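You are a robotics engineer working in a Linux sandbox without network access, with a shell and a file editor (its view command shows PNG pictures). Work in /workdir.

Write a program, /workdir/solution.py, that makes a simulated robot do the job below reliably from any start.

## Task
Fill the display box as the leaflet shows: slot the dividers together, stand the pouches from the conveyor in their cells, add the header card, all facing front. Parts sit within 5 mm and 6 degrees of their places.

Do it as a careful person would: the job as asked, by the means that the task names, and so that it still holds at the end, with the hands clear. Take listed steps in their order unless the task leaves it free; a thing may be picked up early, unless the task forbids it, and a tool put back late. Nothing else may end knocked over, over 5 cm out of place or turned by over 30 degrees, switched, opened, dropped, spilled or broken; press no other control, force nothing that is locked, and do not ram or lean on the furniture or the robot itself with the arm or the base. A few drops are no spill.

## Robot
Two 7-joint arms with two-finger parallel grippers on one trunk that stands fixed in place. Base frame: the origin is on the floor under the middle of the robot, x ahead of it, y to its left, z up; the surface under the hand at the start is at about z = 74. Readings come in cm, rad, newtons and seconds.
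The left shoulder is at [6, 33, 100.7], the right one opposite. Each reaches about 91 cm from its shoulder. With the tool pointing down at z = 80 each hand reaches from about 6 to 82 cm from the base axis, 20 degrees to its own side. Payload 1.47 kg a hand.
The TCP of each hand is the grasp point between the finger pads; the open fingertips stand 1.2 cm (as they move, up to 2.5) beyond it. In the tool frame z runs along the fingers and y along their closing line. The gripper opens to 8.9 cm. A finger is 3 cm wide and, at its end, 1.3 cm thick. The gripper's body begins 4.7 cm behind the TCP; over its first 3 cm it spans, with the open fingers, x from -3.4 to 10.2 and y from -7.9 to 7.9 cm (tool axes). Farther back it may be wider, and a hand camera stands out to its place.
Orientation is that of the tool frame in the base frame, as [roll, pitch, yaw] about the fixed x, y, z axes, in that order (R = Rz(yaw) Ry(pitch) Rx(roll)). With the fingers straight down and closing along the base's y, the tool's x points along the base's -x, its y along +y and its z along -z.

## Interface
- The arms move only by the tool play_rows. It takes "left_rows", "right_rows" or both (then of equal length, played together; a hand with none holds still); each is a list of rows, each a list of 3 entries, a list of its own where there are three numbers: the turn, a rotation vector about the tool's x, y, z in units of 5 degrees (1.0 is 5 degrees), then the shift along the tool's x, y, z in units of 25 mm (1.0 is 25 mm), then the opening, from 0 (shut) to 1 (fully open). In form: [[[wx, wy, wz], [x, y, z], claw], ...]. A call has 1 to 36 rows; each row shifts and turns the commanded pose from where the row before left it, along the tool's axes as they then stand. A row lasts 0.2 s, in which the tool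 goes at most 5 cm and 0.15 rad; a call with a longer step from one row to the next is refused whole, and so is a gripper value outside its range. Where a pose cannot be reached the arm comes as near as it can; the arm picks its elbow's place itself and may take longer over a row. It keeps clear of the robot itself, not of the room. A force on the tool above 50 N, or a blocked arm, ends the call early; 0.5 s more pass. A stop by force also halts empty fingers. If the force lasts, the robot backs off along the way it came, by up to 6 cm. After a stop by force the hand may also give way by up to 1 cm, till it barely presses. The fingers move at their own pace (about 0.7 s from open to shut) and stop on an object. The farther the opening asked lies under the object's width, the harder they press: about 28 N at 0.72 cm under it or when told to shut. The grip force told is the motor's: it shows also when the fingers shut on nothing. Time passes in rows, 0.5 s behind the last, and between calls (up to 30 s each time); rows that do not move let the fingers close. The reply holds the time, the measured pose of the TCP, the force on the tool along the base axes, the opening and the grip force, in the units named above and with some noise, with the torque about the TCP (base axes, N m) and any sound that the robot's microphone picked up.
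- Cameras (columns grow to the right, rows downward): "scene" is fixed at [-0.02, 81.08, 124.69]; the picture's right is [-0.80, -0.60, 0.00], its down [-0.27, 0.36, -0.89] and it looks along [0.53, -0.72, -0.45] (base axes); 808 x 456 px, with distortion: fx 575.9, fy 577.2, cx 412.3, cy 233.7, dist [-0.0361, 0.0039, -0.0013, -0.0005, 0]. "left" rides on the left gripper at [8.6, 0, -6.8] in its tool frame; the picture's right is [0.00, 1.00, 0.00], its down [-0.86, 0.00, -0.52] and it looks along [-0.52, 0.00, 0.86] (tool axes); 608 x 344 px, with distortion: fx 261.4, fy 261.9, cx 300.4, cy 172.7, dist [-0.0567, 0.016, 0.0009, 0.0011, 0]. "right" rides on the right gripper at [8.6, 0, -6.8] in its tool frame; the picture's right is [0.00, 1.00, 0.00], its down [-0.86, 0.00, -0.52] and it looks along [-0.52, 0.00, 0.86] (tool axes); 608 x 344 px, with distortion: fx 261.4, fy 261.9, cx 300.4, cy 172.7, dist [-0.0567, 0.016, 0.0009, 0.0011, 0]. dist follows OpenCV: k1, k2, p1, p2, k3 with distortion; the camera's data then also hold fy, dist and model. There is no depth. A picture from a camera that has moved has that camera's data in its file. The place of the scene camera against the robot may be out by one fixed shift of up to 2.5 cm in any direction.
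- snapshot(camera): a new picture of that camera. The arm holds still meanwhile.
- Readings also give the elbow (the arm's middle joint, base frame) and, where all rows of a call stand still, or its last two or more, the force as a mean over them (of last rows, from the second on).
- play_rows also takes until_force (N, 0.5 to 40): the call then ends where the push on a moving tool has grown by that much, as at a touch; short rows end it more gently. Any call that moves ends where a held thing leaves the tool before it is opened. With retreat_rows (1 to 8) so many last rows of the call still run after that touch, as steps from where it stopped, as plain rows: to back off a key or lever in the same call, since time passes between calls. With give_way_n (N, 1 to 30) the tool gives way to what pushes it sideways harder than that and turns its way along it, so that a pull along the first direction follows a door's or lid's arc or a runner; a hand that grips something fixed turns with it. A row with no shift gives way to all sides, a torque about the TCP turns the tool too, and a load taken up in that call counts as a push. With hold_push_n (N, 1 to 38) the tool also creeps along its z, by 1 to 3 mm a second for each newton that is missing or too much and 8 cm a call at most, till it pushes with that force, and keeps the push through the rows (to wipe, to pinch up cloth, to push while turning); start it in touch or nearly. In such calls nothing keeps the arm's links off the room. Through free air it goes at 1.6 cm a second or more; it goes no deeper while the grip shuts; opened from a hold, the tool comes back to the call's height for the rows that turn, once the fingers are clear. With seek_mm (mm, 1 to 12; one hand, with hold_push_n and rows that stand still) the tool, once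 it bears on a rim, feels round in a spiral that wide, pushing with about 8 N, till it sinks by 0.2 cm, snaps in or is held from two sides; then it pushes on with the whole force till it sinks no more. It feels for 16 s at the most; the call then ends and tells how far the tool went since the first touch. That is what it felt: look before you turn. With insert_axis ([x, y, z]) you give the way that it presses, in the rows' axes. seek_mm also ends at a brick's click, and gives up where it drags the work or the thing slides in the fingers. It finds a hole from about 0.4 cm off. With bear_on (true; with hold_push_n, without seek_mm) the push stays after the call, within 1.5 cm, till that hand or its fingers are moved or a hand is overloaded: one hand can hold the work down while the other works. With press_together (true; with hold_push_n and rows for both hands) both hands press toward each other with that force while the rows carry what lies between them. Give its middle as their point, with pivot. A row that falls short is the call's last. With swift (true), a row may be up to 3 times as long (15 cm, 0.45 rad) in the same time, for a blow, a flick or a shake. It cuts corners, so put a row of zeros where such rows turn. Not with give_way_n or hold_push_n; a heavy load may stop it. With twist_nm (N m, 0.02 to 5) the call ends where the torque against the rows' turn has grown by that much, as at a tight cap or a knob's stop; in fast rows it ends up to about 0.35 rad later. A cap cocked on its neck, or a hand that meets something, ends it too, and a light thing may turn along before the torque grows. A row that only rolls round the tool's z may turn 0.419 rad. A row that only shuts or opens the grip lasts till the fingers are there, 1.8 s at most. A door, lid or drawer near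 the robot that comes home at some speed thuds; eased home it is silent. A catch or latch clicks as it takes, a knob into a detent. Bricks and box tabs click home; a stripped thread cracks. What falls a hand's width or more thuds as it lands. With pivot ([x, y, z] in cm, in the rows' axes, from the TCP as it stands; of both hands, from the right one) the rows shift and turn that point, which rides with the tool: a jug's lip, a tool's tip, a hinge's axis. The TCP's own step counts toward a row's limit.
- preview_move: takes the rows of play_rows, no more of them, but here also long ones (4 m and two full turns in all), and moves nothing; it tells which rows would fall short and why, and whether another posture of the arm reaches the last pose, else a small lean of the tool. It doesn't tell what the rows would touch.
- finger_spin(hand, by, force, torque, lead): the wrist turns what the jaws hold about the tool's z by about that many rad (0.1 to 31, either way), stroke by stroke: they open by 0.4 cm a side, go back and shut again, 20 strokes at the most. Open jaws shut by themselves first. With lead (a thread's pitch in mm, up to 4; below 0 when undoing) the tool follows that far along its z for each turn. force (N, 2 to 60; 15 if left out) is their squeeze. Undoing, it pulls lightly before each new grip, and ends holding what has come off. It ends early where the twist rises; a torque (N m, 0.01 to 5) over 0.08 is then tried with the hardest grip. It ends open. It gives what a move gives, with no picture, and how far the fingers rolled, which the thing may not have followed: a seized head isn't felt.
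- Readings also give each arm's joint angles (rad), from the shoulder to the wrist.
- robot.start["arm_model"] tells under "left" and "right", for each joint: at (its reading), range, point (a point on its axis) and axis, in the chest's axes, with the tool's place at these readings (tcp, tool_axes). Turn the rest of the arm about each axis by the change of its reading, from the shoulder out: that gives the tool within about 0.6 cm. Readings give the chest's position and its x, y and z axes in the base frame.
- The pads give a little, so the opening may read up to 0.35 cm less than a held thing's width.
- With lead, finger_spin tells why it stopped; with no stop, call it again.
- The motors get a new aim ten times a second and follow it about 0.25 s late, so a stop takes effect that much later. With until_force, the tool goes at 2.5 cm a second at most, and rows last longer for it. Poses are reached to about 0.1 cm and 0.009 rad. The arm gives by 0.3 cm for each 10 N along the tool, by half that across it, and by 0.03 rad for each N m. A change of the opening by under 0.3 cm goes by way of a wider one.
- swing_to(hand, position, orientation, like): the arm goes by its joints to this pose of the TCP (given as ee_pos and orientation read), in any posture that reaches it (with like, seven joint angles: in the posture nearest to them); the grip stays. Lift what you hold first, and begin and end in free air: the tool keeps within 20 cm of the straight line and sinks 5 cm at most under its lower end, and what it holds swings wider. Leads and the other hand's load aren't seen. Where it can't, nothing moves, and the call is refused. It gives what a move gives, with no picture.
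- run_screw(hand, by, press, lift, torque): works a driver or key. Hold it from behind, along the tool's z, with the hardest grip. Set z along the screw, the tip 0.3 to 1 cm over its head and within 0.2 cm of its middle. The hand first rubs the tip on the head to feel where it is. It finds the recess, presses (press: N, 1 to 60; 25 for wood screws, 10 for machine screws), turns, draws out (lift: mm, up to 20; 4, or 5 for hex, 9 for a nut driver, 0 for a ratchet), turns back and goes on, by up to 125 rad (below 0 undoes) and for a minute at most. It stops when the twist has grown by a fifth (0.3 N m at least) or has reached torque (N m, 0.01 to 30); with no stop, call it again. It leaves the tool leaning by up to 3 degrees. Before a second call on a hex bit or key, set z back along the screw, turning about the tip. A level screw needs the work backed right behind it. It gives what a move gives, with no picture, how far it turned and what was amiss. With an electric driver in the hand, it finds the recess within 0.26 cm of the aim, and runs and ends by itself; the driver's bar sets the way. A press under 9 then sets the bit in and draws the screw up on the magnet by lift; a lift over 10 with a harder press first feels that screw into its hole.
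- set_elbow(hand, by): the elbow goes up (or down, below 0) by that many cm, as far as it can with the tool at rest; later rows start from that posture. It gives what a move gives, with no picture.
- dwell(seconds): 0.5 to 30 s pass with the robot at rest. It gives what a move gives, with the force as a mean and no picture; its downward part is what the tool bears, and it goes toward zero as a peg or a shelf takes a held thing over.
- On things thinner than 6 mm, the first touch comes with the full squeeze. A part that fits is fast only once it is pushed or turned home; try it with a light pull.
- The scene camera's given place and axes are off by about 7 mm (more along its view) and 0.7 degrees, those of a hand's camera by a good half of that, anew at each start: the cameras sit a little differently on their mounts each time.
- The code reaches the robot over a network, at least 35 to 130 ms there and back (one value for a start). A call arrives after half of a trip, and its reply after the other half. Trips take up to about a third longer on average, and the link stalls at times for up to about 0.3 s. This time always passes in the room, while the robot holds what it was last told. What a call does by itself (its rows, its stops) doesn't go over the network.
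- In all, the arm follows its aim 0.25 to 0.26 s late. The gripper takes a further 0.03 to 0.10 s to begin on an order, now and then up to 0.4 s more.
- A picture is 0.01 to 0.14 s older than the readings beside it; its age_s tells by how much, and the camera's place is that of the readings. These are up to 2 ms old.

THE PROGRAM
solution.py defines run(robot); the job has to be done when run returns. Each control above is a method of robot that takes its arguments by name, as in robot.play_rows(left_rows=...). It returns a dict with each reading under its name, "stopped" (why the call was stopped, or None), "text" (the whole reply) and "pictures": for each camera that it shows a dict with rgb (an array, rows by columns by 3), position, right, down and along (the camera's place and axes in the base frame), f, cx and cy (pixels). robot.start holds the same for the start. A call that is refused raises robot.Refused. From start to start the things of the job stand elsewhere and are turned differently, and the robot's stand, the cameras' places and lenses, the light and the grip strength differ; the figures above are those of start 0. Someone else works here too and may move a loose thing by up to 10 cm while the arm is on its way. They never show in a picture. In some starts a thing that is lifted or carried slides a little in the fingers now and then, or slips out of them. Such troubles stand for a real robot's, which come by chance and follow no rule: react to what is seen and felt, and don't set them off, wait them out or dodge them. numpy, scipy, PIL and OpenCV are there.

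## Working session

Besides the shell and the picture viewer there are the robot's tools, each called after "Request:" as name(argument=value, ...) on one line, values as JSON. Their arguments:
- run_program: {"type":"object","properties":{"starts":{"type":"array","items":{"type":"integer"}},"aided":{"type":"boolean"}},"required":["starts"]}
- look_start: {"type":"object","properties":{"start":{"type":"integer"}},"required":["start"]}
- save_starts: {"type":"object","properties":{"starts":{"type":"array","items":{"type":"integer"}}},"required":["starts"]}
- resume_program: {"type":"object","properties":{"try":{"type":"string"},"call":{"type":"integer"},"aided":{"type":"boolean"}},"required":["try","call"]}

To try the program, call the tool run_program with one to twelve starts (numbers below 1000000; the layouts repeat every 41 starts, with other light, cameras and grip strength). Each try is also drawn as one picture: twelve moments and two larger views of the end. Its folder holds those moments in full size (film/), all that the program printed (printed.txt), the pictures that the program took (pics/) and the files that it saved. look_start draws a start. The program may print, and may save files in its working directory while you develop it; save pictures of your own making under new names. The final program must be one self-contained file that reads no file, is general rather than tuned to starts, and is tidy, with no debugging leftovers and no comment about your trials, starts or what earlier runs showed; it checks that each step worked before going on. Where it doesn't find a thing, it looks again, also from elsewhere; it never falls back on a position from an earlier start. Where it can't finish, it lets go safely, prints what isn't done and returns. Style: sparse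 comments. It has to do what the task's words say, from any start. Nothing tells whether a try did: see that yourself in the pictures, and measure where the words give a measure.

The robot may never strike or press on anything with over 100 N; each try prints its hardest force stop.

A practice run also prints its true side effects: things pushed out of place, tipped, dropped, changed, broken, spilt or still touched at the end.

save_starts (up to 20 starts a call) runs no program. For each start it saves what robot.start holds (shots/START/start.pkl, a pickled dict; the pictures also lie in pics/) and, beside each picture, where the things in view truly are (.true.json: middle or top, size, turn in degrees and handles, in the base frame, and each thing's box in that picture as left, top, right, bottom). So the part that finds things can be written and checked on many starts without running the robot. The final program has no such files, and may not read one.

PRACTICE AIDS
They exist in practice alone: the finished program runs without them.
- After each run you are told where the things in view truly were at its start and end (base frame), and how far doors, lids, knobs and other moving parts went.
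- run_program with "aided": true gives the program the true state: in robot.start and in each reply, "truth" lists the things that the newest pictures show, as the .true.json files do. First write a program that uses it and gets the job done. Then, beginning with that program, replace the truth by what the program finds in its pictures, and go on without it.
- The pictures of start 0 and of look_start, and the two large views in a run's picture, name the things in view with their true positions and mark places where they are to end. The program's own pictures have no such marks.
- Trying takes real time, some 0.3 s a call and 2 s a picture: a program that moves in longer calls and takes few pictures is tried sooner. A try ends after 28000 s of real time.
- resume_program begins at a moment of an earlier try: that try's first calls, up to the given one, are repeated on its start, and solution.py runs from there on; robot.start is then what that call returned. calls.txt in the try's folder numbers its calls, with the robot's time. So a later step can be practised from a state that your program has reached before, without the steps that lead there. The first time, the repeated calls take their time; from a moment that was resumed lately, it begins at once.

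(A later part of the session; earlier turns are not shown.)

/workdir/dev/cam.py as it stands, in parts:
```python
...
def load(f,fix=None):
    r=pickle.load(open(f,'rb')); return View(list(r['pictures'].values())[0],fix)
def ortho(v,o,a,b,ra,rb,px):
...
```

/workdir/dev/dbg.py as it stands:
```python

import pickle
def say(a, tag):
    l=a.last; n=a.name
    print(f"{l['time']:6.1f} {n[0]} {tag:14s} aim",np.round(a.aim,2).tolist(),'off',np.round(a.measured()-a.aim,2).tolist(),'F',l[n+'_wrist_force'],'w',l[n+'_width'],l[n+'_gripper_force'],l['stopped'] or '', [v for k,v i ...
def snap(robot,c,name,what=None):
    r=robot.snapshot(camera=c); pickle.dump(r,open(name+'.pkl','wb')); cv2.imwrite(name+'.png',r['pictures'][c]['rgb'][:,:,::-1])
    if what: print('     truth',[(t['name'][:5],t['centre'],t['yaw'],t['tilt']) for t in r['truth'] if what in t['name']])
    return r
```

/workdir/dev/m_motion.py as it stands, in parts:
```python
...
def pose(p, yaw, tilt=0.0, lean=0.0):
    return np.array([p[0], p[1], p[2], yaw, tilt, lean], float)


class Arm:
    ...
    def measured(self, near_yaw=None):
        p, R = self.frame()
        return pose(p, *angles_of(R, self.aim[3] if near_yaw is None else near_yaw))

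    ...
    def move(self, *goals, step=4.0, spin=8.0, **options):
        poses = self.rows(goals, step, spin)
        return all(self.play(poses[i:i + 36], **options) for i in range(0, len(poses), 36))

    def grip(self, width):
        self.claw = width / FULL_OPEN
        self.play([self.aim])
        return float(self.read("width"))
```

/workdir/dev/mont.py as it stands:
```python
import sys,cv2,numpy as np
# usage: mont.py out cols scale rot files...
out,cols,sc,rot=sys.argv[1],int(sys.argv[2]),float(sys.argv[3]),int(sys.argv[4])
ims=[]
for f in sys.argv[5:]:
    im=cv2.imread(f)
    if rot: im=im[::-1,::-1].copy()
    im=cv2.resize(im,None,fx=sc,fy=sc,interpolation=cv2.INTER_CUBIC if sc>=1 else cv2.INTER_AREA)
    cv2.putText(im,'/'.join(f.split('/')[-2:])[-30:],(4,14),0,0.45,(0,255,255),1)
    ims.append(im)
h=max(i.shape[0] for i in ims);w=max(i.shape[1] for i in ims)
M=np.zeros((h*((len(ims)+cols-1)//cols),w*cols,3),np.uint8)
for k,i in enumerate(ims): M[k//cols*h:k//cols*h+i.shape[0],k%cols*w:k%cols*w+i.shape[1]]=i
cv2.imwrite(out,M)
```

```bash
cd /workdir; R=$(ls -d runs/* | tail -1); grep -v '^\(left\|right\|chest\)' $R/printed.txt | cut -c1-260;  python3 dev/mont.py pics/m.png 3 1 1 $R/grip{2,0,0s}.png $R/{pre,hov,hovr,in}1.png $R/out1.png $R/hovr0.png
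```

```text
[ 4.03100000e+01  2.27000000e+01  1.08130000e+02 -2.33392301e-02
  1.55300522e-18 -2.33392301e-02] [ 3.74500000e+01 -1.13800000e+01  1.07390000e+02  3.60023339e+02
  1.55300522e-18  2.33392301e-02]
   3.0 l show           aim [37.0, 18.0, 102.0, 90.0, 0.0, 0.0] off [0.01, -0.03, 0.05, 0.1, -0.0, -0.09] F [0.1, 0.4, -0.4] w 8.91 0.0  
   4.4 l grip           aim [37.0, 18.0, 102.0, 90.0, 0.0, 0.0] off [0.01, -0.02, 0.06, 0.1, -0.0, -0.09] F [0.4, -0.8, 0.2] w 1.97 0.0  
  12.9 r obs            aim [37.0, -20.0, 107.0, 90.0, 0.0, 0.0] off [0.0, -0.01, -0.02, -0.13, 0.11, -0.09] F [-0.4, 0.0, -0.6] w 8.89 0.1  
  14.5 r obs            aim [37.0, -12.0, 107.0, 90.0, -40.0, 0.0] off [0.12, 0.05, 0.12, 0.22, 0.18, 0.07] F [0.3, -0.2, 0.9] w 8.89 0.0  
  15.5 l shut           aim [37.0, 18.0, 102.0, 90.0, 0.0, 0.0] off [0.01, -0.03, 0.06, 0.1, -0.0, -0.09] F [0.2, -0.1, 0.5] w 0.0 22.8  
  18.6 l show           aim [37.0, 18.0, 102.0, 180.0, 0.0, 0.0] off [0.05, 0.03, -0.08, 0.17, 0.0, -0.09] F [1.2, -0.3, -0.1] w 0.0 22.8  
  24.8 r obs            aim [25.0, -22.0, 105.0, 270.0, 0.0, 0.0] off [0.06, -0.01, 0.03, 0.07, 0.11, 0.02] F [-0.4, -1.1, -0.2] w 8.89 0.1  
  31.6 r back           aim [22.0, -18.0, 100.0, 55.0, -25.0, 0.0] off [0.04, -0.01, 0.05, 0.06, -0.1, 0.08] F [-0.2, -0.6, 0.1] w 8.89 0.1  
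  35.8 l over           aim [31.5, 35.5, 100.0, 90.0, 0.0, 0.0] off [0.04, -0.01, -0.02, -0.3, 0.0, -0.09] F [0.3, -0.4, 0.1] w 2.03 0.1  
  41.3 l down           aim [31.5, 35.5, 88.0, 90.0, 0.0, 0.0] off [0.05, -0.15, -0.08, -0.18, -0.23, -0.21] F [0.7, 0.6, 0.4] w 2.03 0.1  
  44.8 l down           aim [31.5, 35.5, 80.6, 90.0, 0.0, 0.0] off [0.04, -0.02, -0.03, -0.13, -0.23, -0.21] F [0.0, -0.2, 0.6] w 2.03 0.1  
     truth [('long ', [31.5, 35.5, 77.5], -90.0, 0), ('short', [34.0, -22.0, 77.6], -90.0, 0), ('long ', [37.0, 35.5, 77.5], -90.0, 0), ('short', [40.0, -22.0, 77.6], -90.0, 0)]
  46.1 l shut           aim [31.5, 35.5, 80.6, 90.0, 0.0, 0.0] off [0.04, -0.02, -0.02, -0.13, -0.23, -0.21] F [0.2, -0.4, -0.9] w 0.25 24.8  
     truth [('long ', [31.5, 35.5, 77.6], -90.0, 0), ('short', [34.0, -22.0, 77.6], -90.0, 0), ('long ', [37.0, 35.5, 77.5], -90.0, 0), ('short', [40.0, -22.0, 77.6], -90.0, 0)]
  47.9 l up             aim [31.5, 35.5, 88.5, 90.0, 0.0, 0.0] off [-0.06, 0.03, 0.05, -0.18, -0.17, -0.09] F [0.8, 0.3, -0.3] w 0.25 25.2  
  51.6 l carry          aim [39.3, 5.0, 86.8, 90.0, 0.0, 0.0] off [0.04, -0.1, -0.12, -0.01, 0.0, 0.09] F [0.2, -0.9, 0.4] w 0.25 24.9  
     truth [('long ', [39.3, 4.9, 83.7], -90.0, 0), ('short', [34.0, -22.0, 77.6], -90.0, 0), ('long ', [37.0, 35.5, 77.5], -90.0, 0), ('short', [40.0, -22.0, 77.6], -90.0, 0)]
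  53.0 l in             aim [39.3, 5.0, 85.5, 90.0, 0.0, 0.0] off [0.1, -0.01, -0.1, -0.13, 0.0, 0.09] F [0.3, 0.1, -0.1] w 0.25 25.3  
  54.0 l in             aim [39.3, 5.0, 84.5, 90.0, 0.0, 0.0] off [-0.02, 0.01, 0.01, -0.13, -0.11, 0.09] F [-0.7, 0.8, -0.5] w 0.25 24.9  
  55.1 l in             aim [39.3, 5.0, 83.0, 90.0, 0.0, 0.0] off [-0.02, -0.04, -0.02, -0.13, 0.0, 0.09] F [0.1, 0.4, 0.8] w 0.25 24.9  
  56.5 l in             aim [39.3, 5.0, 81.0, 90.0, 0.0, 0.0] off [-0.03, -0.01, 0.03, -0.01, 0.0, 0.09] F [-0.1, 0.7, -0.9] w 0.25 24.4  
  57.9 l in             aim [39.38, 4.91, 80.18, 89.87, 0.0, 0.09] off [0.0, 0.0, 0.0, 0.0, 0.0, 0.0] F [0.8, -0.8, 0.4] w 0.25 25.0 stopped in row 3 (left hand): the force on the tool changed by as much as was asked; the commanded pose now lies on the row's l
time: 57.9
stopped in row 3 (left hand): the force on the tool changed by as much as was asked; the commanded pose now lies on the row's line, as far along as the tool got
     truth [('long ', [39.4, 4.9, 77.1], -90.0, 0), ('short', [34.0, -22.0, 77.6], -90.0, 0), ('long ', [37.0, 35.5, 77.5], -90.0, 0), ('short', [40.0, -22.0, 77.6], -90.0, 0)]
  59.0 l open           aim [39.38, 4.91, 80.18, 89.87, 0.0, 0.09] off [-0.08, 0.07, 0.0, 0.11, 0.0, 0.0] F [-1.2, 0.4, 0.1] w 2.0 0.1  
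  60.5 l up             aim [39.3, 5.0, 100.0, 90.0, 0.0, 0.0] off [-0.08, 0.12, -0.24, -0.13, 0.0, 0.21] F [0.5, 0.2, 0.3] w 2.0 0.0  
     truth [('long ', [39.4, 5.0, 77.1], -90.0, 0), ('short', [34.0, -22.0, 77.6], -90.0, 0), ('long ', [37.0, 35.5, 77.5], -90.0, 0), ('short', [40.0, -22.0, 77.6], -90.0, 0)]
  64.3 l over           aim [37.0, 35.5, 100.0, 90.0, 0.0, 0.0] off [0.08, -0.19, -0.2, -0.01, -0.11, -0.09] F [0.2, -0.7, 0.3] w 2.0 0.1  
  70.4 l down           aim [37.0, 35.5, 88.0, 90.0, 0.0, 0.0] off [-0.01, 0.03, -0.05, -0.01, -0.0, -0.09] F [-0.3, 0.0, -0.1] w 2.0 0.0  
  73.9 l down           aim [37.0, 35.5, 80.6, 90.0, 0.0, 0.0] off [-0.07, 0.15, 0.02, -0.01, -0.11, -0.09] F [0.4, -0.6, -0.1] w 2.0 0.1  
     truth [('long ', [39.4, 5.0, 77.1], -90.0, 0), ('short', [34.0, -22.0, 77.6], -90.0, 0), ('long ', [37.0, 35.5, 77.5], -90.0, 0), ('short', [40.0, -22.0, 77.6], -90.0, 0)]
  75.2 l shut           aim [37.0, 35.5, 80.6, 90.0, 0.0, 0.0] off [-0.07, 0.15, 0.02, -0.01, -0.11, -0.09] F [0.6, 1.0, 0.2] w 0.26 25.3  
     truth [('long ', [39.4, 5.0, 77.1], -90.0, 0), ('short', [34.0, -22.0, 77.6], -90.0, 0), ('long ', [36.9, 35.5, 77.6], -90.0, 0), ('short', [40.0, -22.0, 77.6], -90.0, 0)]
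  77.0 l up             aim [37.0, 35.5, 88.5, 90.0, 0.0, 0.0] off [-0.08, 0.1, 0.06, -0.01, -0.11, -0.21] F [0.3, 0.6, -0.2] w 0.26 25.0  
  80.5 l carry          aim [34.65, 5.0, 86.8, 90.0, 0.0, 0.0] off [0.09, -0.03, 0.14, -0.01, -0.0, -0.09] F [-0.4, -0.2, -0.3] w 0.26 25.0  
     truth [('long ', [39.4, 5.0, 77.1], -90.0, 0), ('short', [34.0, -22.0, 77.6], -90.0, 0), ('long ', [34.7, 4.9, 83.8], -90.0, 0), ('short', [40.0, -22.0, 77.6], -90.0, 0)]
  81.9 l in             aim [34.65, 5.0, 85.5, 90.0, 0.0, 0.0] off [0.13, -0.06, 0.09, -0.01, -0.11, -0.09] F [0.8, 0.6, -0.4] w 0.26 24.6  
  83.1 l in             aim [34.81, 4.9, 85.24, 90.1, 0.17, -0.09] off [0.0, 0.0, 0.0, 0.0, 0.0, 0.0] F [0.1, 0.9, 0.7] w 0.26 24.8 stopped in row 2 (left hand): the force on the tool changed by as much as was asked; the commanded pose now lies on the row's li
time: 83.1
stopped in row 2 (left hand): the force on the tool changed by as much as was asked; the commanded pose now lies on the row's line, as far along as the tool got
     truth [('long ', [39.3, 4.9, 77.1], -90.0, 0), ('short', [34.0, -22.0, 77.6], -90.0, 0), ('long ', [34.8, 4.8, 82.2], -90.0, 1), ('short', [40.0, -22.0, 77.6], -90.0, 0)]
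  84.2 l open           aim [34.81, 4.9, 85.24, 90.1, 0.17, -0.09] off [-0.05, 0.1, 0.01, -0.11, -0.11, -0.0] F [-1.2, 0.7, 0.6] w 2.02 0.0  
  85.5 l up             aim [34.65, 5.0, 100.0, 90.0, 0.0, 0.0] off [-0.28, 0.02, -0.18, -0.01, 0.17, 0.02] F [0.7, -0.1, -0.7] w 2.02 0.1  
     truth [('long ', [39.3, 4.9, 77.1], -90.0, 0), ('short', [34.0, -22.0, 77.6], -90.0, 0), ('long ', [34.6, 5.0, 77.1], -90.0, 0), ('short', [40.0, -22.0, 77.6], -90.0, 0)]
```

View /workdir/pics/m.png

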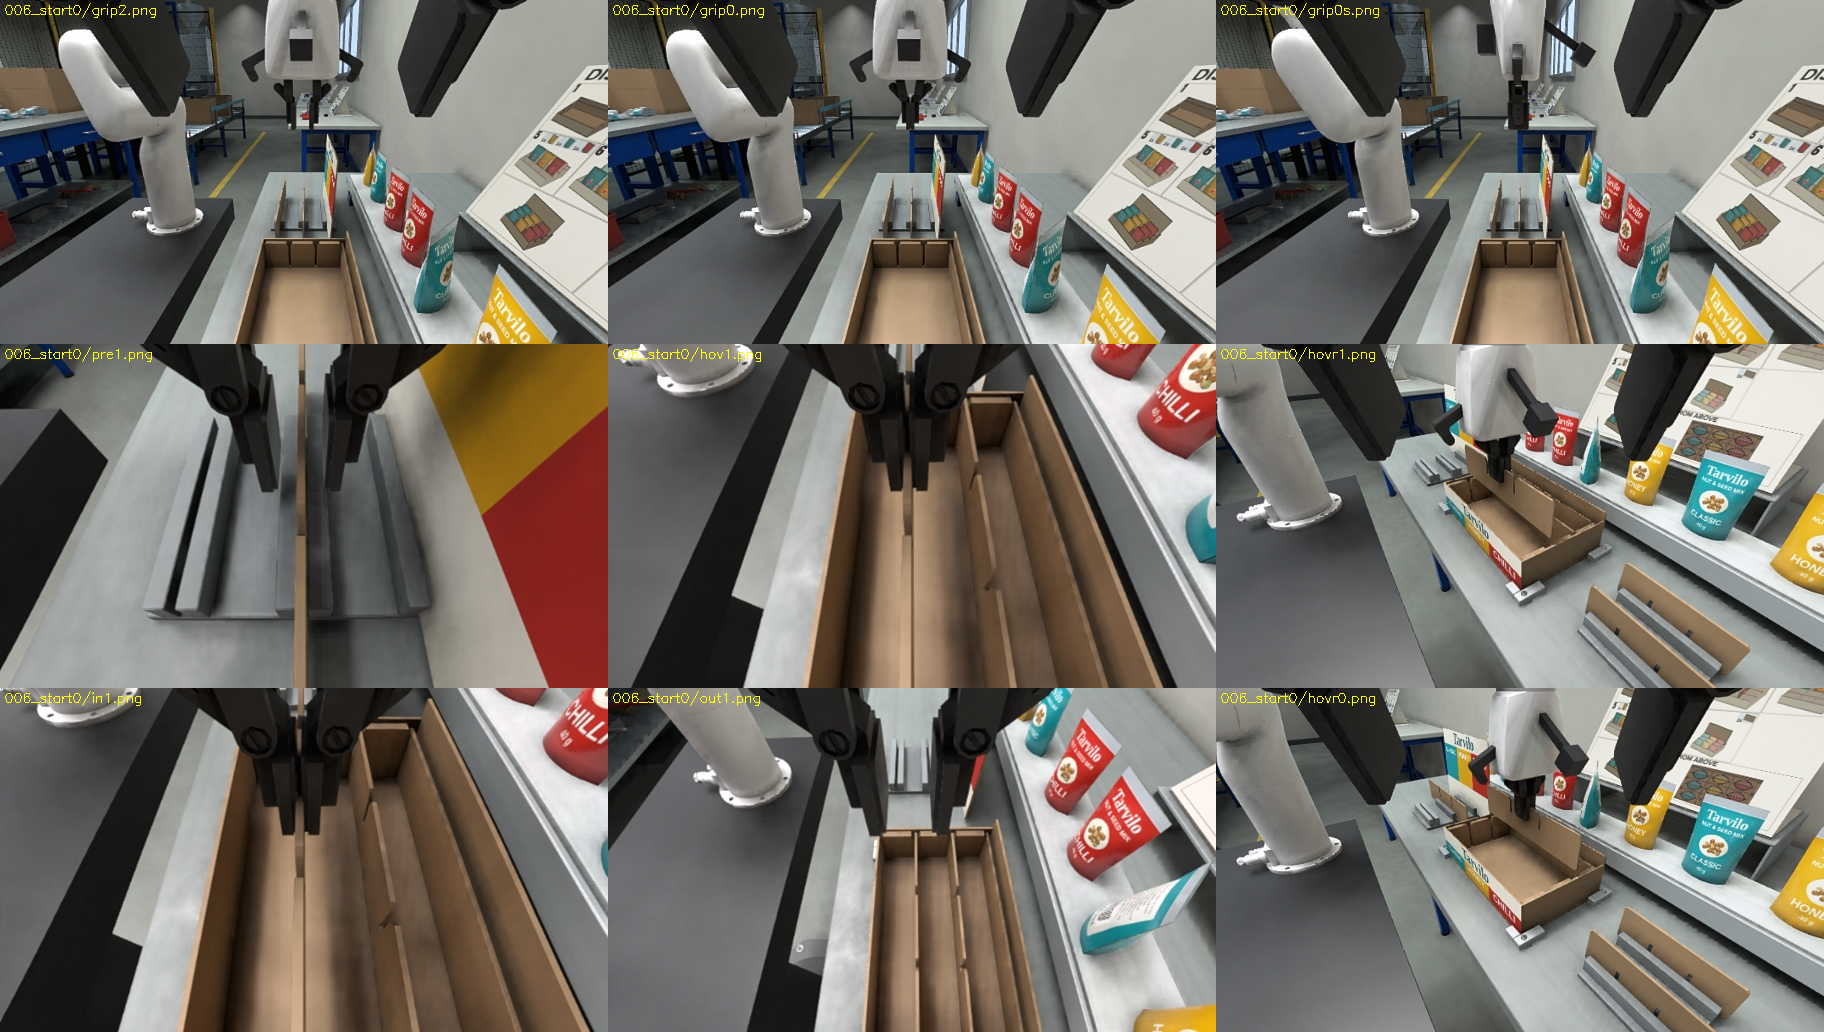

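```bash
cd /workdir/dev; python3 -c "
import pickle
for n in ['pre0','got0','hov0','pre1','got1','hovr1']:
    r=pickle.load(open(f'../runs/006_start0/{n}.pkl','rb')); print(n,[t for t in r['truth'] if 'header' in t['name']])
from cam import *
v=load('../runs/006_start0/grip2.pkl'); w=load('../runs/006_start0/grip0.pkl');u=load('../runs/006_start0/grip0s.pkl')
a=[ortho(k,[37,18,102],[1,0,0],[0,0,-1],(-10,12),(-16,4),27) for k in (v,w,u)]
cv2.imwrite('../pics/m.png',np.hstack(a))
"; ls ../runs/006_start0/film
```

```text
pre0 [{'name': 'header card', 'centre': [42.9, 35.5, 83.8], 'size': [24.6, 0.3, 18.0], 'yaw': -90.0, 'tilt': 3, 'foot_top_z': [74.8, 92.8]}]
got0 [{'name': 'header card', 'centre': [42.9, 35.5, 83.8], 'size': [24.6, 0.3, 18.0], 'yaw': -90.0, 'tilt': 3, 'foot_top_z': [74.8, 92.8]}]
hov0 [{'name': 'header card', 'centre': [42.9, 35.5, 83.8], 'size': [24.6, 0.3, 18.0], 'yaw': -90.0, 'tilt': 3, 'foot_top_z': [74.8, 92.8]}]
pre1 [{'name': 'header card', 'centre': [43.0, 35.5, 83.8], 'size': [24.6, 0.3, 18.0], 'yaw': -90.0, 'tilt': 3, 'foot_top_z': [74.8, 92.8]}]
got1 [{'name': 'header card', 'centre': [43.0, 35.5, 83.8], 'size': [24.6, 0.3, 18.0], 'yaw': -90.0, 'tilt': 3, 'foot_top_z': [74.8, 92.8]}]
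hovr1 [{'name': 'header card', 'centre': [43.0, 35.5, 83.8], 'size': [24.6, 0.3, 18.0], 'yaw': -90.0, 'tilt': 3, 'foot_top_z': [74.8, 92.8]}]
00_0s.png
01_12s.png
02_19s.png
03_32s.png
04_41s.png
05_48s.png
06_53s.png
07_59s.png
08_64s.png
09_77s.png
10_83s.png
11_86s.png
```

View /workdir/pics/m.png

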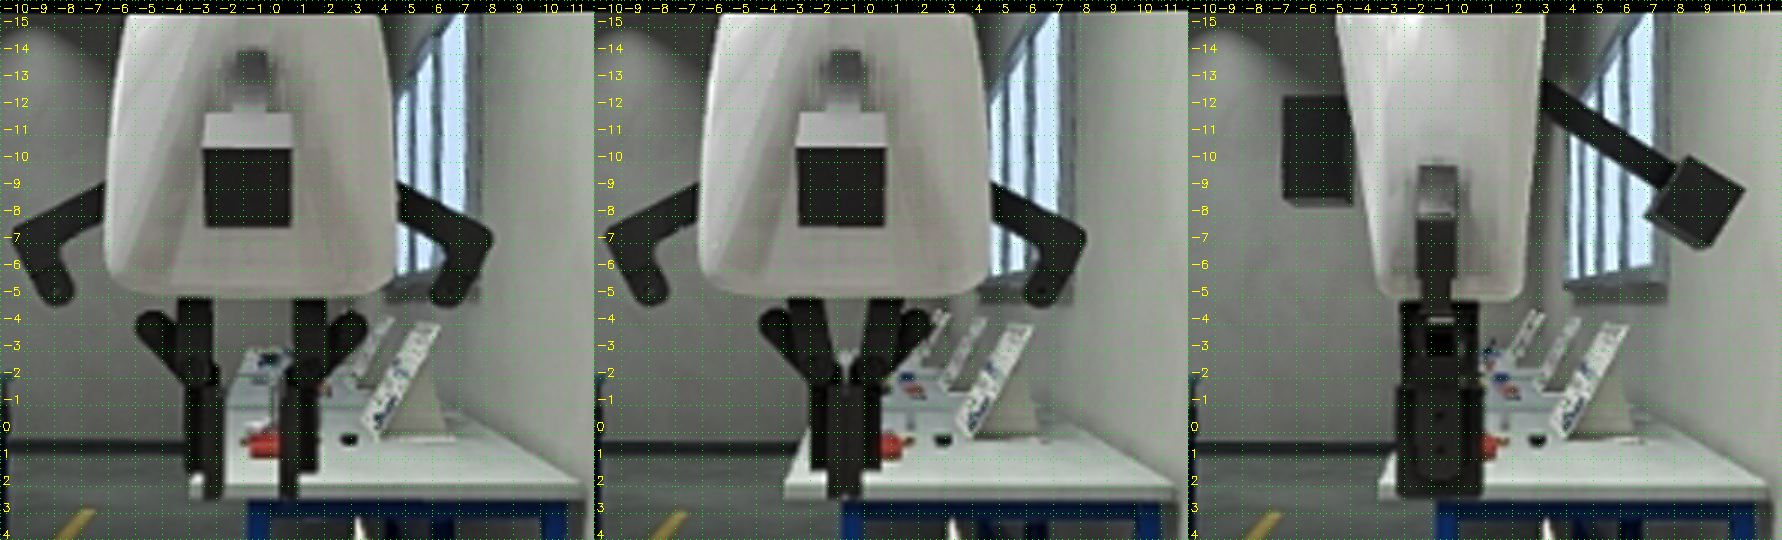

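```bash
cd /workdir/dev; cat m_motion.py dbg.py > ../solution.py; cat >> ../solution.py <<'E'
def run(robot):
    print(list(robot.start.keys()))
    L,R=Arm(robot,'left'),Arm(robot,'right')
    print(L.aim,R.aim)
    X,Y=37.0,5.0
    def mv(a,tag,*g,**k):
        ok=a.move(*g,**k); say(a,tag); return ok
    def sink(a,g,zs,f=12):
        g=g.copy()
        for z in zs:
            e=a.measured()-g; t=a.aim-0.7*e; t[2]=z; g[2]=z
            ok=a.move(t,step=0.5,until_force=f); print('     err',np.round(a.measured()-g,2).tolist(),a.last[a.name+'_wrist_force'],ok)
            if not ok: return False
        return True
    L.claw=2/8.9
    mv(L,'obs',pose([25,30,105],90),pose([22,28,105],90));L.grip(8.9)
    mv(L,'obs',pose([22,28,102],305,-25))
    for k,(x,gy) in enumerate([(X-3,Y+3.95),(X+3,Y-3.95)]):
        R.claw=2/8.9
        mv(R,'over',pose([x,Y-27,100],270))
        mv(R,'down',pose([x,Y-27,88],270))
        mv(R,'down',pose([x,Y-27,80.8],270),step=1,until_force=5)
        R.grip(0); say(R,'shut')
        mv(R,'up',pose([x,Y-27,88.5],270),step=1.5)
        mv(R,'carry',pose([X,Y-16,88.5],360),pose([X,gy,88.5],360),pose([X,gy,87.3],360),step=2.5)
        snap(robot,'right',f'hov{k}','short'); snap(robot,'left',f'hovr{k}')
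        sink(R,pose([X,gy,87.3],360),[87,86.6,86.2,85.8,85.4,85,84,83.2,82.6,82,81,79.8])
        snap(robot,'right',f'in{k}','divider')
        R.grip(2.0); say(R,'open')
        mv(R,'up',pose([X,gy,100],360))
        snap(robot,'right',f'out{k}','divider')
    for k,(x,y,yaw,cx,cy,zg) in enumerate([(54.8,-17.5,-87,4.7,7.9,91.5),(55.0,-6.5,-97,4.7,0,90.5),(53.6,-45.4,-109,4.7,-7.9,92.3)]):
        R.claw=4/8.9
        w=270+yaw+90
        mv(R,'over',pose([x-5,y,105],w),pose([x,y,100],w))
        snap(robot,'right',f'pover{k}')
        mv(R,'down',pose([x,y,zg],w),step=1,until_force=5)
        snap(robot,'right',f'ppre{k}','pouch')
        R.grip(0); say(R,'shut')
        mv(R,'up',pose([x,y,zg+2],w),step=1)
        snap(robot,'right',f'pgot{k}','pouch')
        mv(R,'carry',pose([x-9,y,zg+2],w),pose([X+cx,y,zg+8],270),pose([X+cx,Y+cy,zg+8],270),pose([X+cx,Y+cy,zg+1],270),step=2.5)
        snap(robot,'right',f'phov{k}','pouch'); snap(robot,'left',f'phovr{k}')
        sink(R,pose([X+cx,Y+cy,zg+1],270),[zg+.5,zg-1,zg-3,zg-5,zg-6.2],5)
        snap(robot,'right',f'pin{k}','pouch')
        R.grip(2.5); say(R,'open')
        mv(R,'up',pose([X+cx,Y+cy,100],270))
        snap(robot,'right',f'pout{k}','pouch')
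E
sed -i "s/print('     truth',\[(t\['name'\]\[:5\],t\['centre'\],t\['yaw'\],t\['tilt'\]) for t in r\['truth'\] if what in t\['name'\]\])/print('     truth',' '.join(f\"{t['centre']}{t['yaw']:.0f},{t['tilt']}\" for t in r['truth'] if what in t['name'] and (what!='pouch' or t['centre'][2]!=85.5)))/" dbg.py ../solution.py; grep -c "85.5" ../solution.py
```

```text
1
```

Request:
resume_program(try="006_start0", call=50, aided=true)

```text
start 0: the program ran to its end; ended at 230 s after 108 calls; force stops 0; side effects: none; picture: runs/007_start0/film.png
truly, at the start (base frame, cm): long divider strip middle [31.5, 35.5, 77.5], turned -90.0 degrees; short divider strip middle [34.0, -22.0, 77.6], turned -90.0 degrees; long divider strip middle [37.0, 35.5, 77.5], turned -90.0 degrees; short divider strip middle [40.0, -22.0, 77.6], turned -90.0 degrees; header card middle [42.9, 35.5, 83.8], turned -90.0 degrees; mini pouch middle [55.0, 44.3, 85.5], turned -106.0 degrees; mini pouch middle [54.7, 34.6, 85.5], turned -90.0 degrees; mini pouch middle [54.8, 22.5, 85.5], turned -82.0 degrees; mini pouch middle [54.9, 12.7, 85.5], turned -87.0 degrees; mini pouch middle [53.7, 3.6, 85.5], turned 39.0 degrees; mini pouch middle [55.0, -6.5, 85.5], turned -97.0 degrees; mini pouch middle [54.8, -17.5, 85.5], turned -87.0 degrees; mini pouch middle [54.9, -29.1, 85.5], turned -87.0 degrees; mini pouch middle [53.6, -45.4, 85.5], turned -109.0 degrees; display box middle [37.4, 5.0, 77.7], turned -90.0 degrees; display leaflet middle [77.4, 0.0, 96.3], turned -90.0 degrees
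truly, at the end (base frame, cm): long divider strip middle [39.2, 5.0, 77.1], turned -90.0 degrees; short divider strip middle [36.8, 9.0, 77.1], turned 0.0 degrees; long divider strip middle [34.5, 5.0, 77.1], turned -90.0 degrees; short divider strip middle [36.9, 1.1, 77.1], turned 0.0 degrees; header card middle [43.0, 35.5, 83.8], turned -90.0 degrees; mini pouch middle [55.0, 44.3, 85.5], turned -106.0 degrees; mini pouch middle [54.7, 34.6, 85.5], turned -90.0 degrees; mini pouch middle [54.8, 22.5, 85.5], turned -82.0 degrees; mini pouch middle [54.9, 12.7, 85.5], turned -87.0 degrees; mini pouch middle [53.7, 3.6, 85.5], turned 39.0 degrees; mini pouch middle [41.9, 5.0, 79.9], turned -90.0 degrees; mini pouch middle [41.7, 12.8, 79.9], turned -90.0 degrees; mini pouch middle [54.9, -29.1, 85.5], turned -87.0 degrees; mini pouch middle [41.7, -2.8, 79.9], turned -90.0 degrees; display box middle [37.3, 5.0, 77.7], turned -90.0 degrees; display leaflet middle [77.4, 0.0, 96.3], turned -90.0 degrees
12.8, 79.9]-90,0
     err [0.02, 0.05, 0.09, 0.07, -0.11, -0.21] [-0.2, -0.7, -0.6] True
     err [0.1, 0.01, 0.01, 0.13, 0.17, 0.21] [0.1, 0.1, -0.6] True
     err [0.0, 0.07, 0.06, 0.07, -0.23, -0.21] [-0.3, 0.6, -0.9] True
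     err [0.06, 0.09, 0.06, 0.07, 0.23, 0.21] [-0.7, 0.6, 0.4] True
     err [-0.03, 0.02, 0.6, 0.07, 0.23, 0.09] [0.4, -0.2, 0.0] False
     truth [41.7, 5.0, 79.9]-90,1 [41.7, 12.8, 79.9]-90,0
 203.2 r open           aim [41.67, 5.02, 84.9, 270.07, 0.23, 0.09] off [0.0, -0.01, -0.01, 0.0, 0.0, 0.0] F [0.3, 0.0, 0.5] w 2.43 0.1  
 204.6 r up             aim [41.7, 5.0, 100.0, 270.0, 0.0, 0.0] off [0.01, 0.07, -0.13, -0.39, -0.23, -0.03] F [0.9, -0.5, -0.5] w 2.43 0.0  
     truth [41.9, 5.0, 79.9]-90,0 [41.7, 12.8, 79.9]-90,0
 208.5 r over           aim [53.6, -45.4, 100.0, 251.0, 0.0, 0.0] off [-0.17, 0.07, 0.19, -0.18, -0.29, 0.09] F [-0.2, -0.6, -0.1] w 3.93 0.0  
 212.2 r down           aim [53.6, -45.4, 92.3, 251.0, 0.0, 0.0] off [-0.1, 0.05, 0.23, -0.3, -0.29, 0.09] F [-0.4, -0.2, -0.4] w 3.93 0.0  
     truth [41.9, 5.0, 79.9]-90,0 [41.7, 12.8, 79.9]-90,0
 213.4 r shut           aim [53.6, -45.4, 92.3, 251.0, 0.0, 0.0] off [-0.11, 0.05, 0.21, -0.3, -0.29, 0.09] F [0.0, -0.7, -0.2] w 0.25 24.2  
 214.3 r up             aim [53.6, -45.4, 94.3, 251.0, 0.0, 0.0] off [-0.1, -0.01, 0.21, -0.18, -0.29, 0.09] F [0.4, 0.1, -0.5] w 0.25 24.5  
     truth [41.9, 5.0, 79.9]-90,0 [41.7, 12.8, 79.9]-90,0 [53.5, -45.4, 87.5]-109,0
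 220.4 r carry          aim [41.7, -2.9, 93.3, 270.0, 0.0, 0.0] off [0.11, 0.16, -0.09, -0.39, 0.0, 0.03] F [-0.9, 0.1, -0.2] w 0.25 24.5  
     truth [41.9, 5.0, 79.9]-90,0 [41.7, 12.8, 79.9]-90,0 [41.8, -2.7, 86.2]-90,0
     err [-0.11, -0.05, -0.09, 0.13, -0.06, 0.09] [0.1, -0.2, -0.5] True
     err [-0.01, -0.03, -0.04, 0.13, -0.06, -0.03] [0.5, 0.3, 0.1] True
     err [0.02, -0.12, -0.05, 0.13, -0.06, 0.09] [-0.2, 0.8, -0.7] True
     err [-0.07, -0.03, -0.05, 0.13, -0.06, 0.09] [0.0, 0.1, -0.2] True
     err [0.05, 0.06, 0.81, -0.39, -0.11, -0.02] [0.3, -1.2, 0.3] False
     truth [41.9, 5.0, 79.9]-90,0 [41.7, 12.8, 79.9]-90,0 [41.7, -2.8, 79.9]-90,0
 228.2 r open           aim [41.75, -2.84, 86.91, 269.61, -0.11, -0.02] off [0.0, 0.0, 0.0, -0.0, -0.0, 0.11] F [0.4, -0.1, -0.7] w 2.48 0.1  
 229.6 r up             aim [41.7, -2.9, 100.0, 270.0, 0.0, 0.0] off [0.11, 0.18, -0.02, 0.13, -0.0, -0.15] F [0.9, -0.1, 0.2] w 2.48 0.2  
     truth [41.9, 5.0, 79.9]-90,0 [41.7, 12.8, 79.9]-90,0 [41.7, -2.8, 79.9]-90,0
```

```bash
cd /workdir; R=$(ls -d runs/* | tail -1); cat $R/printed.txt | cut -c1-200 | sed 's/, 0.0, 0.0\]/]/; s/, /,/g'
```

```text
['stopped','text','time','left_ee_pos','left_orientation','left_wrist_force','left_torque','left_width','left_gripper_force','left_joint angles','left_elbow','right_ee_pos','right_orientat
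[3.44000000e+01 4.93000000e+00 9.91500000e+01 9.01030578e+01
 2.29183158e-01 3.39562778e-02] [ 2.20300000e+01 -1.80700000e+01  1.00130000e+02  5.50569115e+01
 -2.48091002e+01  8.28307410e-02]
  87.7 l obs            aim [22.0,28.0,105.0,90.0] off [0.18,0.01,0.45,-0.01,-0.52,-0.03] F [0.4,0.7,0.3] w 2.01 0.1  
  95.7 l obs            aim [22.0,28.0,102.0,305.0,-25.0,0.0] off [0.04,0.02,0.35,0.01,0.31,-0.34] F [-0.2,-0.2,0.3] w 8.88 0.1  
 102.2 r over           aim [34.0,-22.0,100.0,270.0] off [0.0,0.04,-0.04,0.01,-0.23,0.21] F [-0.2,-0.7,0.2] w 1.94 0.0  
 103.4 r down           aim [34.0,-22.0,88.0,270.0] off [-0.13,-0.07,-0.05,-0.1,-0.23,0.21] F [-0.8,-0.2,-0.3] w 1.94 0.1  
 106.8 r down           aim [34.0,-22.0,80.8,270.0] off [-0.03,0.01,0.1,-0.1,-0.11,0.09] F [-0.3,0.6,-0.6] w 1.94 0.0  
 108.0 r shut           aim [34.0,-22.0,80.8,270.0] off [-0.05,0.0,0.07,-0.1,-0.11,0.09] F [-0.9,-0.2,-0.1] w 0.27 25.3  
 109.7 r up             aim [34.0,-22.0,88.5,270.0] off [0.0,-0.1,0.05,-0.1,-0.11,0.02] F [-0.4,0.5,-0.7] w 0.27 25.1  
 114.5 r carry          aim [37.0,8.95,87.3,360.0] off [-0.1,0.06,-0.11,-0.21,-0.0,0.09] F [0.2,0.1,0.3] w 0.27 24.8  
     truth [36.9,9.0,83.9]0,0 [40.0,-22.0,77.6]-90,0
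     err [-0.02,0.0,-0.08,0.21,0.0,0.21] [0.6,-0.4,0.0] True
     err [0.02,-0.07,-0.08,0.32,0.0,0.09] [0.3,-1.1,-0.2] True
     err [0.05,-0.03,-0.1,-0.32,0.29,-0.32] [0.7,0.5,-0.2] True
     err [-0.06,0.07,-0.01,-0.21,-0.0,0.09] [-0.2,-0.8,-0.2] True
     err [0.06,-0.03,-0.02,0.32,0.0,0.09] [0.3,0.8,0.5] True
     err [0.07,-0.01,-0.08,-0.32,-0.11,0.03] [0.2,0.2,0.0] True
     err [0.0,0.01,-0.04,0.32,-0.11,0.03] [0.0,-0.1,-0.5] True
     err [-0.05,-0.01,-0.04,-0.21,-0.11,-0.03] [-0.4,0.4,-0.1] True
     err [-0.02,0.01,-0.06,-0.21,-0.11,-0.03] [-0.3,-0.7,0.0] True
     err [-0.01,-0.05,-0.01,0.26,-0.11,0.03] [-0.5,0.9,-0.5] True
     err [-0.05,-0.04,-0.01,-0.03,0.17,-0.15] [-0.2,0.0,-0.4] True
     err [-0.01,0.05,0.66,-0.15,0.11,-0.09] [-0.4,-1.0,1.5] False
     truth [39.3,5.0,77.1]-90,0 [36.9,9.0,77.2]0,0 [34.6,5.0,77.1]-90,0 [40.0,-22.0,77.6]-90,0
 127.1 r open           aim [36.99,9.0,80.46,359.85,0.11,-0.09] off [0.04,-0.09,-0.04,0.0] F [-0.2,0.0,0.1] w 1.99 0.0  
 128.7 r up             aim [37.0,8.95,100.0,360.0,-0.0,0.0] off [0.0,-0.11,-0.13,-0.09,0.0,-0.21] F [0.1,0.7,-0.4] w 1.99 0.1  
     truth [39.3,5.0,77.1]-90,0 [36.9,9.0,77.1]0,0 [34.6,5.0,77.1]-90,0 [40.0,-22.0,77.6]-90,0
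 131.7 r over           aim [40.0,-22.0,100.0,270.0] off [0.25,-0.1,-0.18,0.3,0.29,-0.03] F [-0.7,0.1,-0.7] w 1.99 0.0  
 132.9 r down           aim [40.0,-22.0,88.0,270.0] off [0.25,0.01,-0.08,0.41,0.11,0.21] F [-0.2,0.0,0.2] w 1.99 0.0  
 136.3 r down           aim [40.0,-22.0,80.8,270.0] off [0.17,-0.18,-0.05,0.01,0.11,0.21] F [0.1,-1.1,-1.0] w 1.99 0.2  
 137.3 r shut           aim [40.0,-22.0,80.8,270.0] off [0.12,-0.17,-0.05,0.01,0.11,0.44] F [-1.6,-1.3,1.1] w 0.28 25.2  
 139.1 r up             aim [40.0,-22.0,88.5,270.0] off [0.06,-0.14,-0.02,0.01,0.11,0.21] F [-0.1,-0.2,0.0] w 0.28 25.0  
 143.3 r carry          aim [37.0,1.05,87.3,360.0] off [0.06,-0.09,-0.17,0.02,0.11,-0.09] F [-0.5,0.6,0.7] w 0.28 25.3  
     truth [36.9,9.0,77.1]0,0 [36.9,1.0,83.9]0,0
     err [0.02,-0.03,-0.21,-0.09,0.11,-0.03] [-1.1,0.5,-0.2] True
     err [0.08,0.02,-0.15,-0.09,0.11,-0.09] [0.1,-0.5,-0.3] True
     err [0.07,0.04,-0.07,0.49,-0.17,0.32] [-0.1,-0.3,0.1] True
     err [-0.08,0.05,-0.12,-0.02,0.11,-0.09] [-0.9,0.2,-0.9] True
     err [0.01,-0.03,-0.04,-0.09,0.11,-0.09] [0.4,-0.5,0.9] True
     err [0.0,-0.06,-0.07,-0.09,0.11,-0.03] [-0.1,0.2,0.8] True
     err [-0.03,-0.01,-0.04,-0.09,-0.23,0.32] [0.7,0.6,-0.4] True
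     err [0.03,0.04,-0.12,0.03,-0.29,-0.38] [0.1,0.2,-0.9] True
     err [-0.09,-0.03,-0.06,-0.03,0.11,0.03] [0.6,0.1,-0.1] True
     err [0.1,-0.03,-0.12,-0.03,0.11,0.03] [0.7,-0.1,0.3] True
     err [0.02,0.0,-0.14,-0.03,0.11,-0.09] [-0.2,-0.3,-0.4] True
     err [0.07,0.03,0.54,-0.09,0.23,0.03] [0.4,-0.4,1.5] False
     truth [39.2,5.0,77.1]-90,0 [36.8,9.0,77.1]0,0 [34.5,5.0,77.1]-90,0 [36.9,1.1,77.1]0,0
 155.6 r open           aim [37.07,1.08,80.34,359.91,0.23,0.03] off [-0.05,-0.02,-0.02,0.0] F [-0.8,1.4,1.0] w 1.99 0.1  
 157.2 r up             aim [37.0,1.05,100.0,360.0,-0.0,0.0] off [-0.24,-0.12,0.08,0.38,-0.4,-0.03] F [-0.5,-0.4,0.7] w 1.99 0.1  
     truth [39.2,5.0,77.1]-90,0 [36.8,9.0,77.1]0,0 [34.5,5.0,77.1]-90,0 [36.9,1.1,77.1]0,0
 161.2 r over           aim [54.8,-17.5,100.0,273.0] off [-0.19,-0.11,0.1,0.28,0.0,-0.32] F [-0.2,0.2,0.8] w 3.99 0.1  
 165.3 r down           aim [54.8,-17.5,91.5,273.0] off [-0.11,0.08,0.24,0.28,0.0,-0.32] F [-0.1,0.2,-0.3] w 3.99 0.1  
     truth 
 166.6 r shut           aim [54.8,-17.5,91.5,273.0] off [-0.12,0.07,0.21,0.28,0.0,-0.32] F [-0.2,0.1,-0.9] w 0.31 24.7  
 168.3 r up             aim [54.8,-17.5,93.5,273.0] off [-0.13,0.09,0.16,0.28,0.0,-0.32] F [0.1,-0.1,-0.3] w 0.31 24.5  
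     truth [54.7,-17.5,87.5]-87,1
 173.5 r carry          aim [41.7,12.9,92.5,270.0] off [-0.31,-0.03,0.0,0.3,-0.11,-0.49] F [-0.3,-0.6,0.2] w 0.26 24.5  
     truth [41.5,12.8,86.3]-90,1
     err [-0.08,0.02,-0.03,0.3,0.23,-0.09] [0.3,0.1,0.1] True
     err [0.1,0.04,0.03,-0.33,0.11,-0.09] [0.2,0.5,0.1] True
     err [-0.03,0.07,0.01,0.3,-0.11,0.21] [-1.5,-0.9,0.3] True
     err [0.09,-0.04,0.11,-0.22,0.23,-0.09] [0.3,-0.5,-0.7] True
     err [0.06,0.0,0.8,-0.22,0.11,-0.21] [0.0,-0.1,0.9] False
     truth [41.8,12.8,79.9]-90,0
 181.4 r open           aim [41.76,12.9,86.1,269.78,0.11,-0.21] off [0.0,0.01,-0.01,-0.0,-0.29,0.53] F [-0.2,0.2,0.0] w 2.48 0.0  
 182.8 r up             aim [41.7,12.9,100.0,270.0] off [-0.01,0.0,-0.08,0.3,-0.4,-0.09] F [-0.5,0.4,-0.9] w 2.48 0.1  
     truth [41.7,12.8,79.9]-90,0
 185.1 r over           aim [55.0,-6.5,100.0,263.0] off [0.24,0.32,0.0,0.48,-0.23,0.21] F [-0.3,0.7,0.5] w 3.99 0.0  
 189.5 r down           aim [55.0,-6.5,90.5,263.0] off [-0.11,0.08,0.03,0.36,-0.23,0.09] F [0.3,-0.9,0.0] w 3.99 0.0  
     truth [41.7,12.8,79.9]-90,0
 190.7 r shut           aim [55.0,-6.5,90.5,263.0] off [-0.11,0.07,0.02,0.36,-0.23,0.09] F [0.2,0.0,0.6] w 0.9 27.5  
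 191.7 r up             aim [55.0,-6.5,92.5,263.0] off [-0.06,0.07,-0.01,0.42,-0.17,0.03] F [1.0,-0.5,-1.2] w 0.9 27.7  
     truth [55.0,-6.5,87.5]-97,2 [41.7,12.8,79.9]-90,0
 195.3 r carry          aim [41.7,5.0,91.5,270.0] off [-0.11,-0.13,-0.02,0.12,-0.4,0.21] F [0.0,-0.6,0.4] w 0.9 27.9  
     truth [41.6,4.8,86.5]-90,2 [41.7,12.8,79.9]-90,0
     err [0.02,0.05,0.09,0.07,-0.11,-0.21] [-0.2,-0.7,-0.6] True
     err [0.1,0.01,0.01,0.13,0.17,0.21] [0.1,0.1,-0.6] True
     err [0.0,0.07,0.06,0.07,-0.23,-0.21] [-0.3,0.6,-0.9] True
     err [0.06,0.09,0.06,0.07,0.23,0.21] [-0.7,0.6,0.4] True
     err [-0.03,0.02,0.6,0.07,0.23,0.09] [0.4,-0.2,0.0] False
     truth [41.7,5.0,79.9]-90,1 [41.7,12.8,79.9]-90,0
 203.2 r open           aim [41.67,5.02,84.9,270.07,0.23,0.09] off [0.0,-0.01,-0.01,0.0] F [0.3,0.0,0.5] w 2.43 0.1  
 204.6 r up             aim [41.7,5.0,100.0,270.0] off [0.01,0.07,-0.13,-0.39,-0.23,-0.03] F [0.9,-0.5,-0.5] w 2.43 0.0  
     truth [41.9,5.0,79.9]-90,0 [41.7,12.8,79.9]-90,0
 208.5 r over           aim [53.6,-45.4,100.0,251.0] off [-0.17,0.07,0.19,-0.18,-0.29,0.09] F [-0.2,-0.6,-0.1] w 3.93 0.0  
 212.2 r down           aim [53.6,-45.4,92.3,251.0] off [-0.1,0.05,0.23,-0.3,-0.29,0.09] F [-0.4,-0.2,-0.4] w 3.93 0.0  
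     truth [41.9,5.0,79.9]-90,0 [41.7,12.8,79.9]-90,0
 213.4 r shut           aim [53.6,-45.4,92.3,251.0] off [-0.11,0.05,0.21,-0.3,-0.29,0.09] F [0.0,-0.7,-0.2] w 0.25 24.2  
 214.3 r up             aim [53.6,-45.4,94.3,251.0] off [-0.1,-0.01,0.21,-0.18,-0.29,0.09] F [0.4,0.1,-0.5] w 0.25 24.5  
     truth [41.9,5.0,79.9]-90,0 [41.7,12.8,79.9]-90,0 [53.5,-45.4,87.5]-109,0
 220.4 r carry          aim [41.7,-2.9,93.3,270.0] off [0.11,0.16,-0.09,-0.39,0.0,0.03] F [-0.9,0.1,-0.2] w 0.25 24.5  
     truth [41.9,5.0,79.9]-90,0 [41.7,12.8,79.9]-90,0 [41.8,-2.7,86.2]-90,0
     err [-0.11,-0.05,-0.09,0.13,-0.06,0.09] [0.1,-0.2,-0.5] True
     err [-0.01,-0.03,-0.04,0.13,-0.06,-0.03] [0.5,0.3,0.1] True
     err [0.02,-0.12,-0.05,0.13,-0.06,0.09] [-0.2,0.8,-0.7] True
     err [-0.07,-0.03,-0.05,0.13,-0.06,0.09] [0.0,0.1,-0.2] True
     err [0.05,0.06,0.81,-0.39,-0.11,-0.02] [0.3,-1.2,0.3] False
     truth [41.9,5.0,79.9]-90,0 [41.7,12.8,79.9]-90,0 [41.7,-2.8,79.9]-90,0
 228.2 r open           aim [41.75,-2.84,86.91,269.61,-0.11,-0.02] off [0.0,0.0,0.0,-0.0,-0.0,0.11] F [0.4,-0.1,-0.7] w 2.48 0.1  
 229.6 r up             aim [41.7,-2.9,100.0,270.0] off [0.11,0.18,-0.02,0.13,-0.0,-0.15] F [0.9,-0.1,0.2] w 2.48 0.2  
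     truth [41.9,5.0,79.9]-90,0 [41.7,12.8,79.9]-90,0 [41.7,-2.8,79.9]-90,0
```

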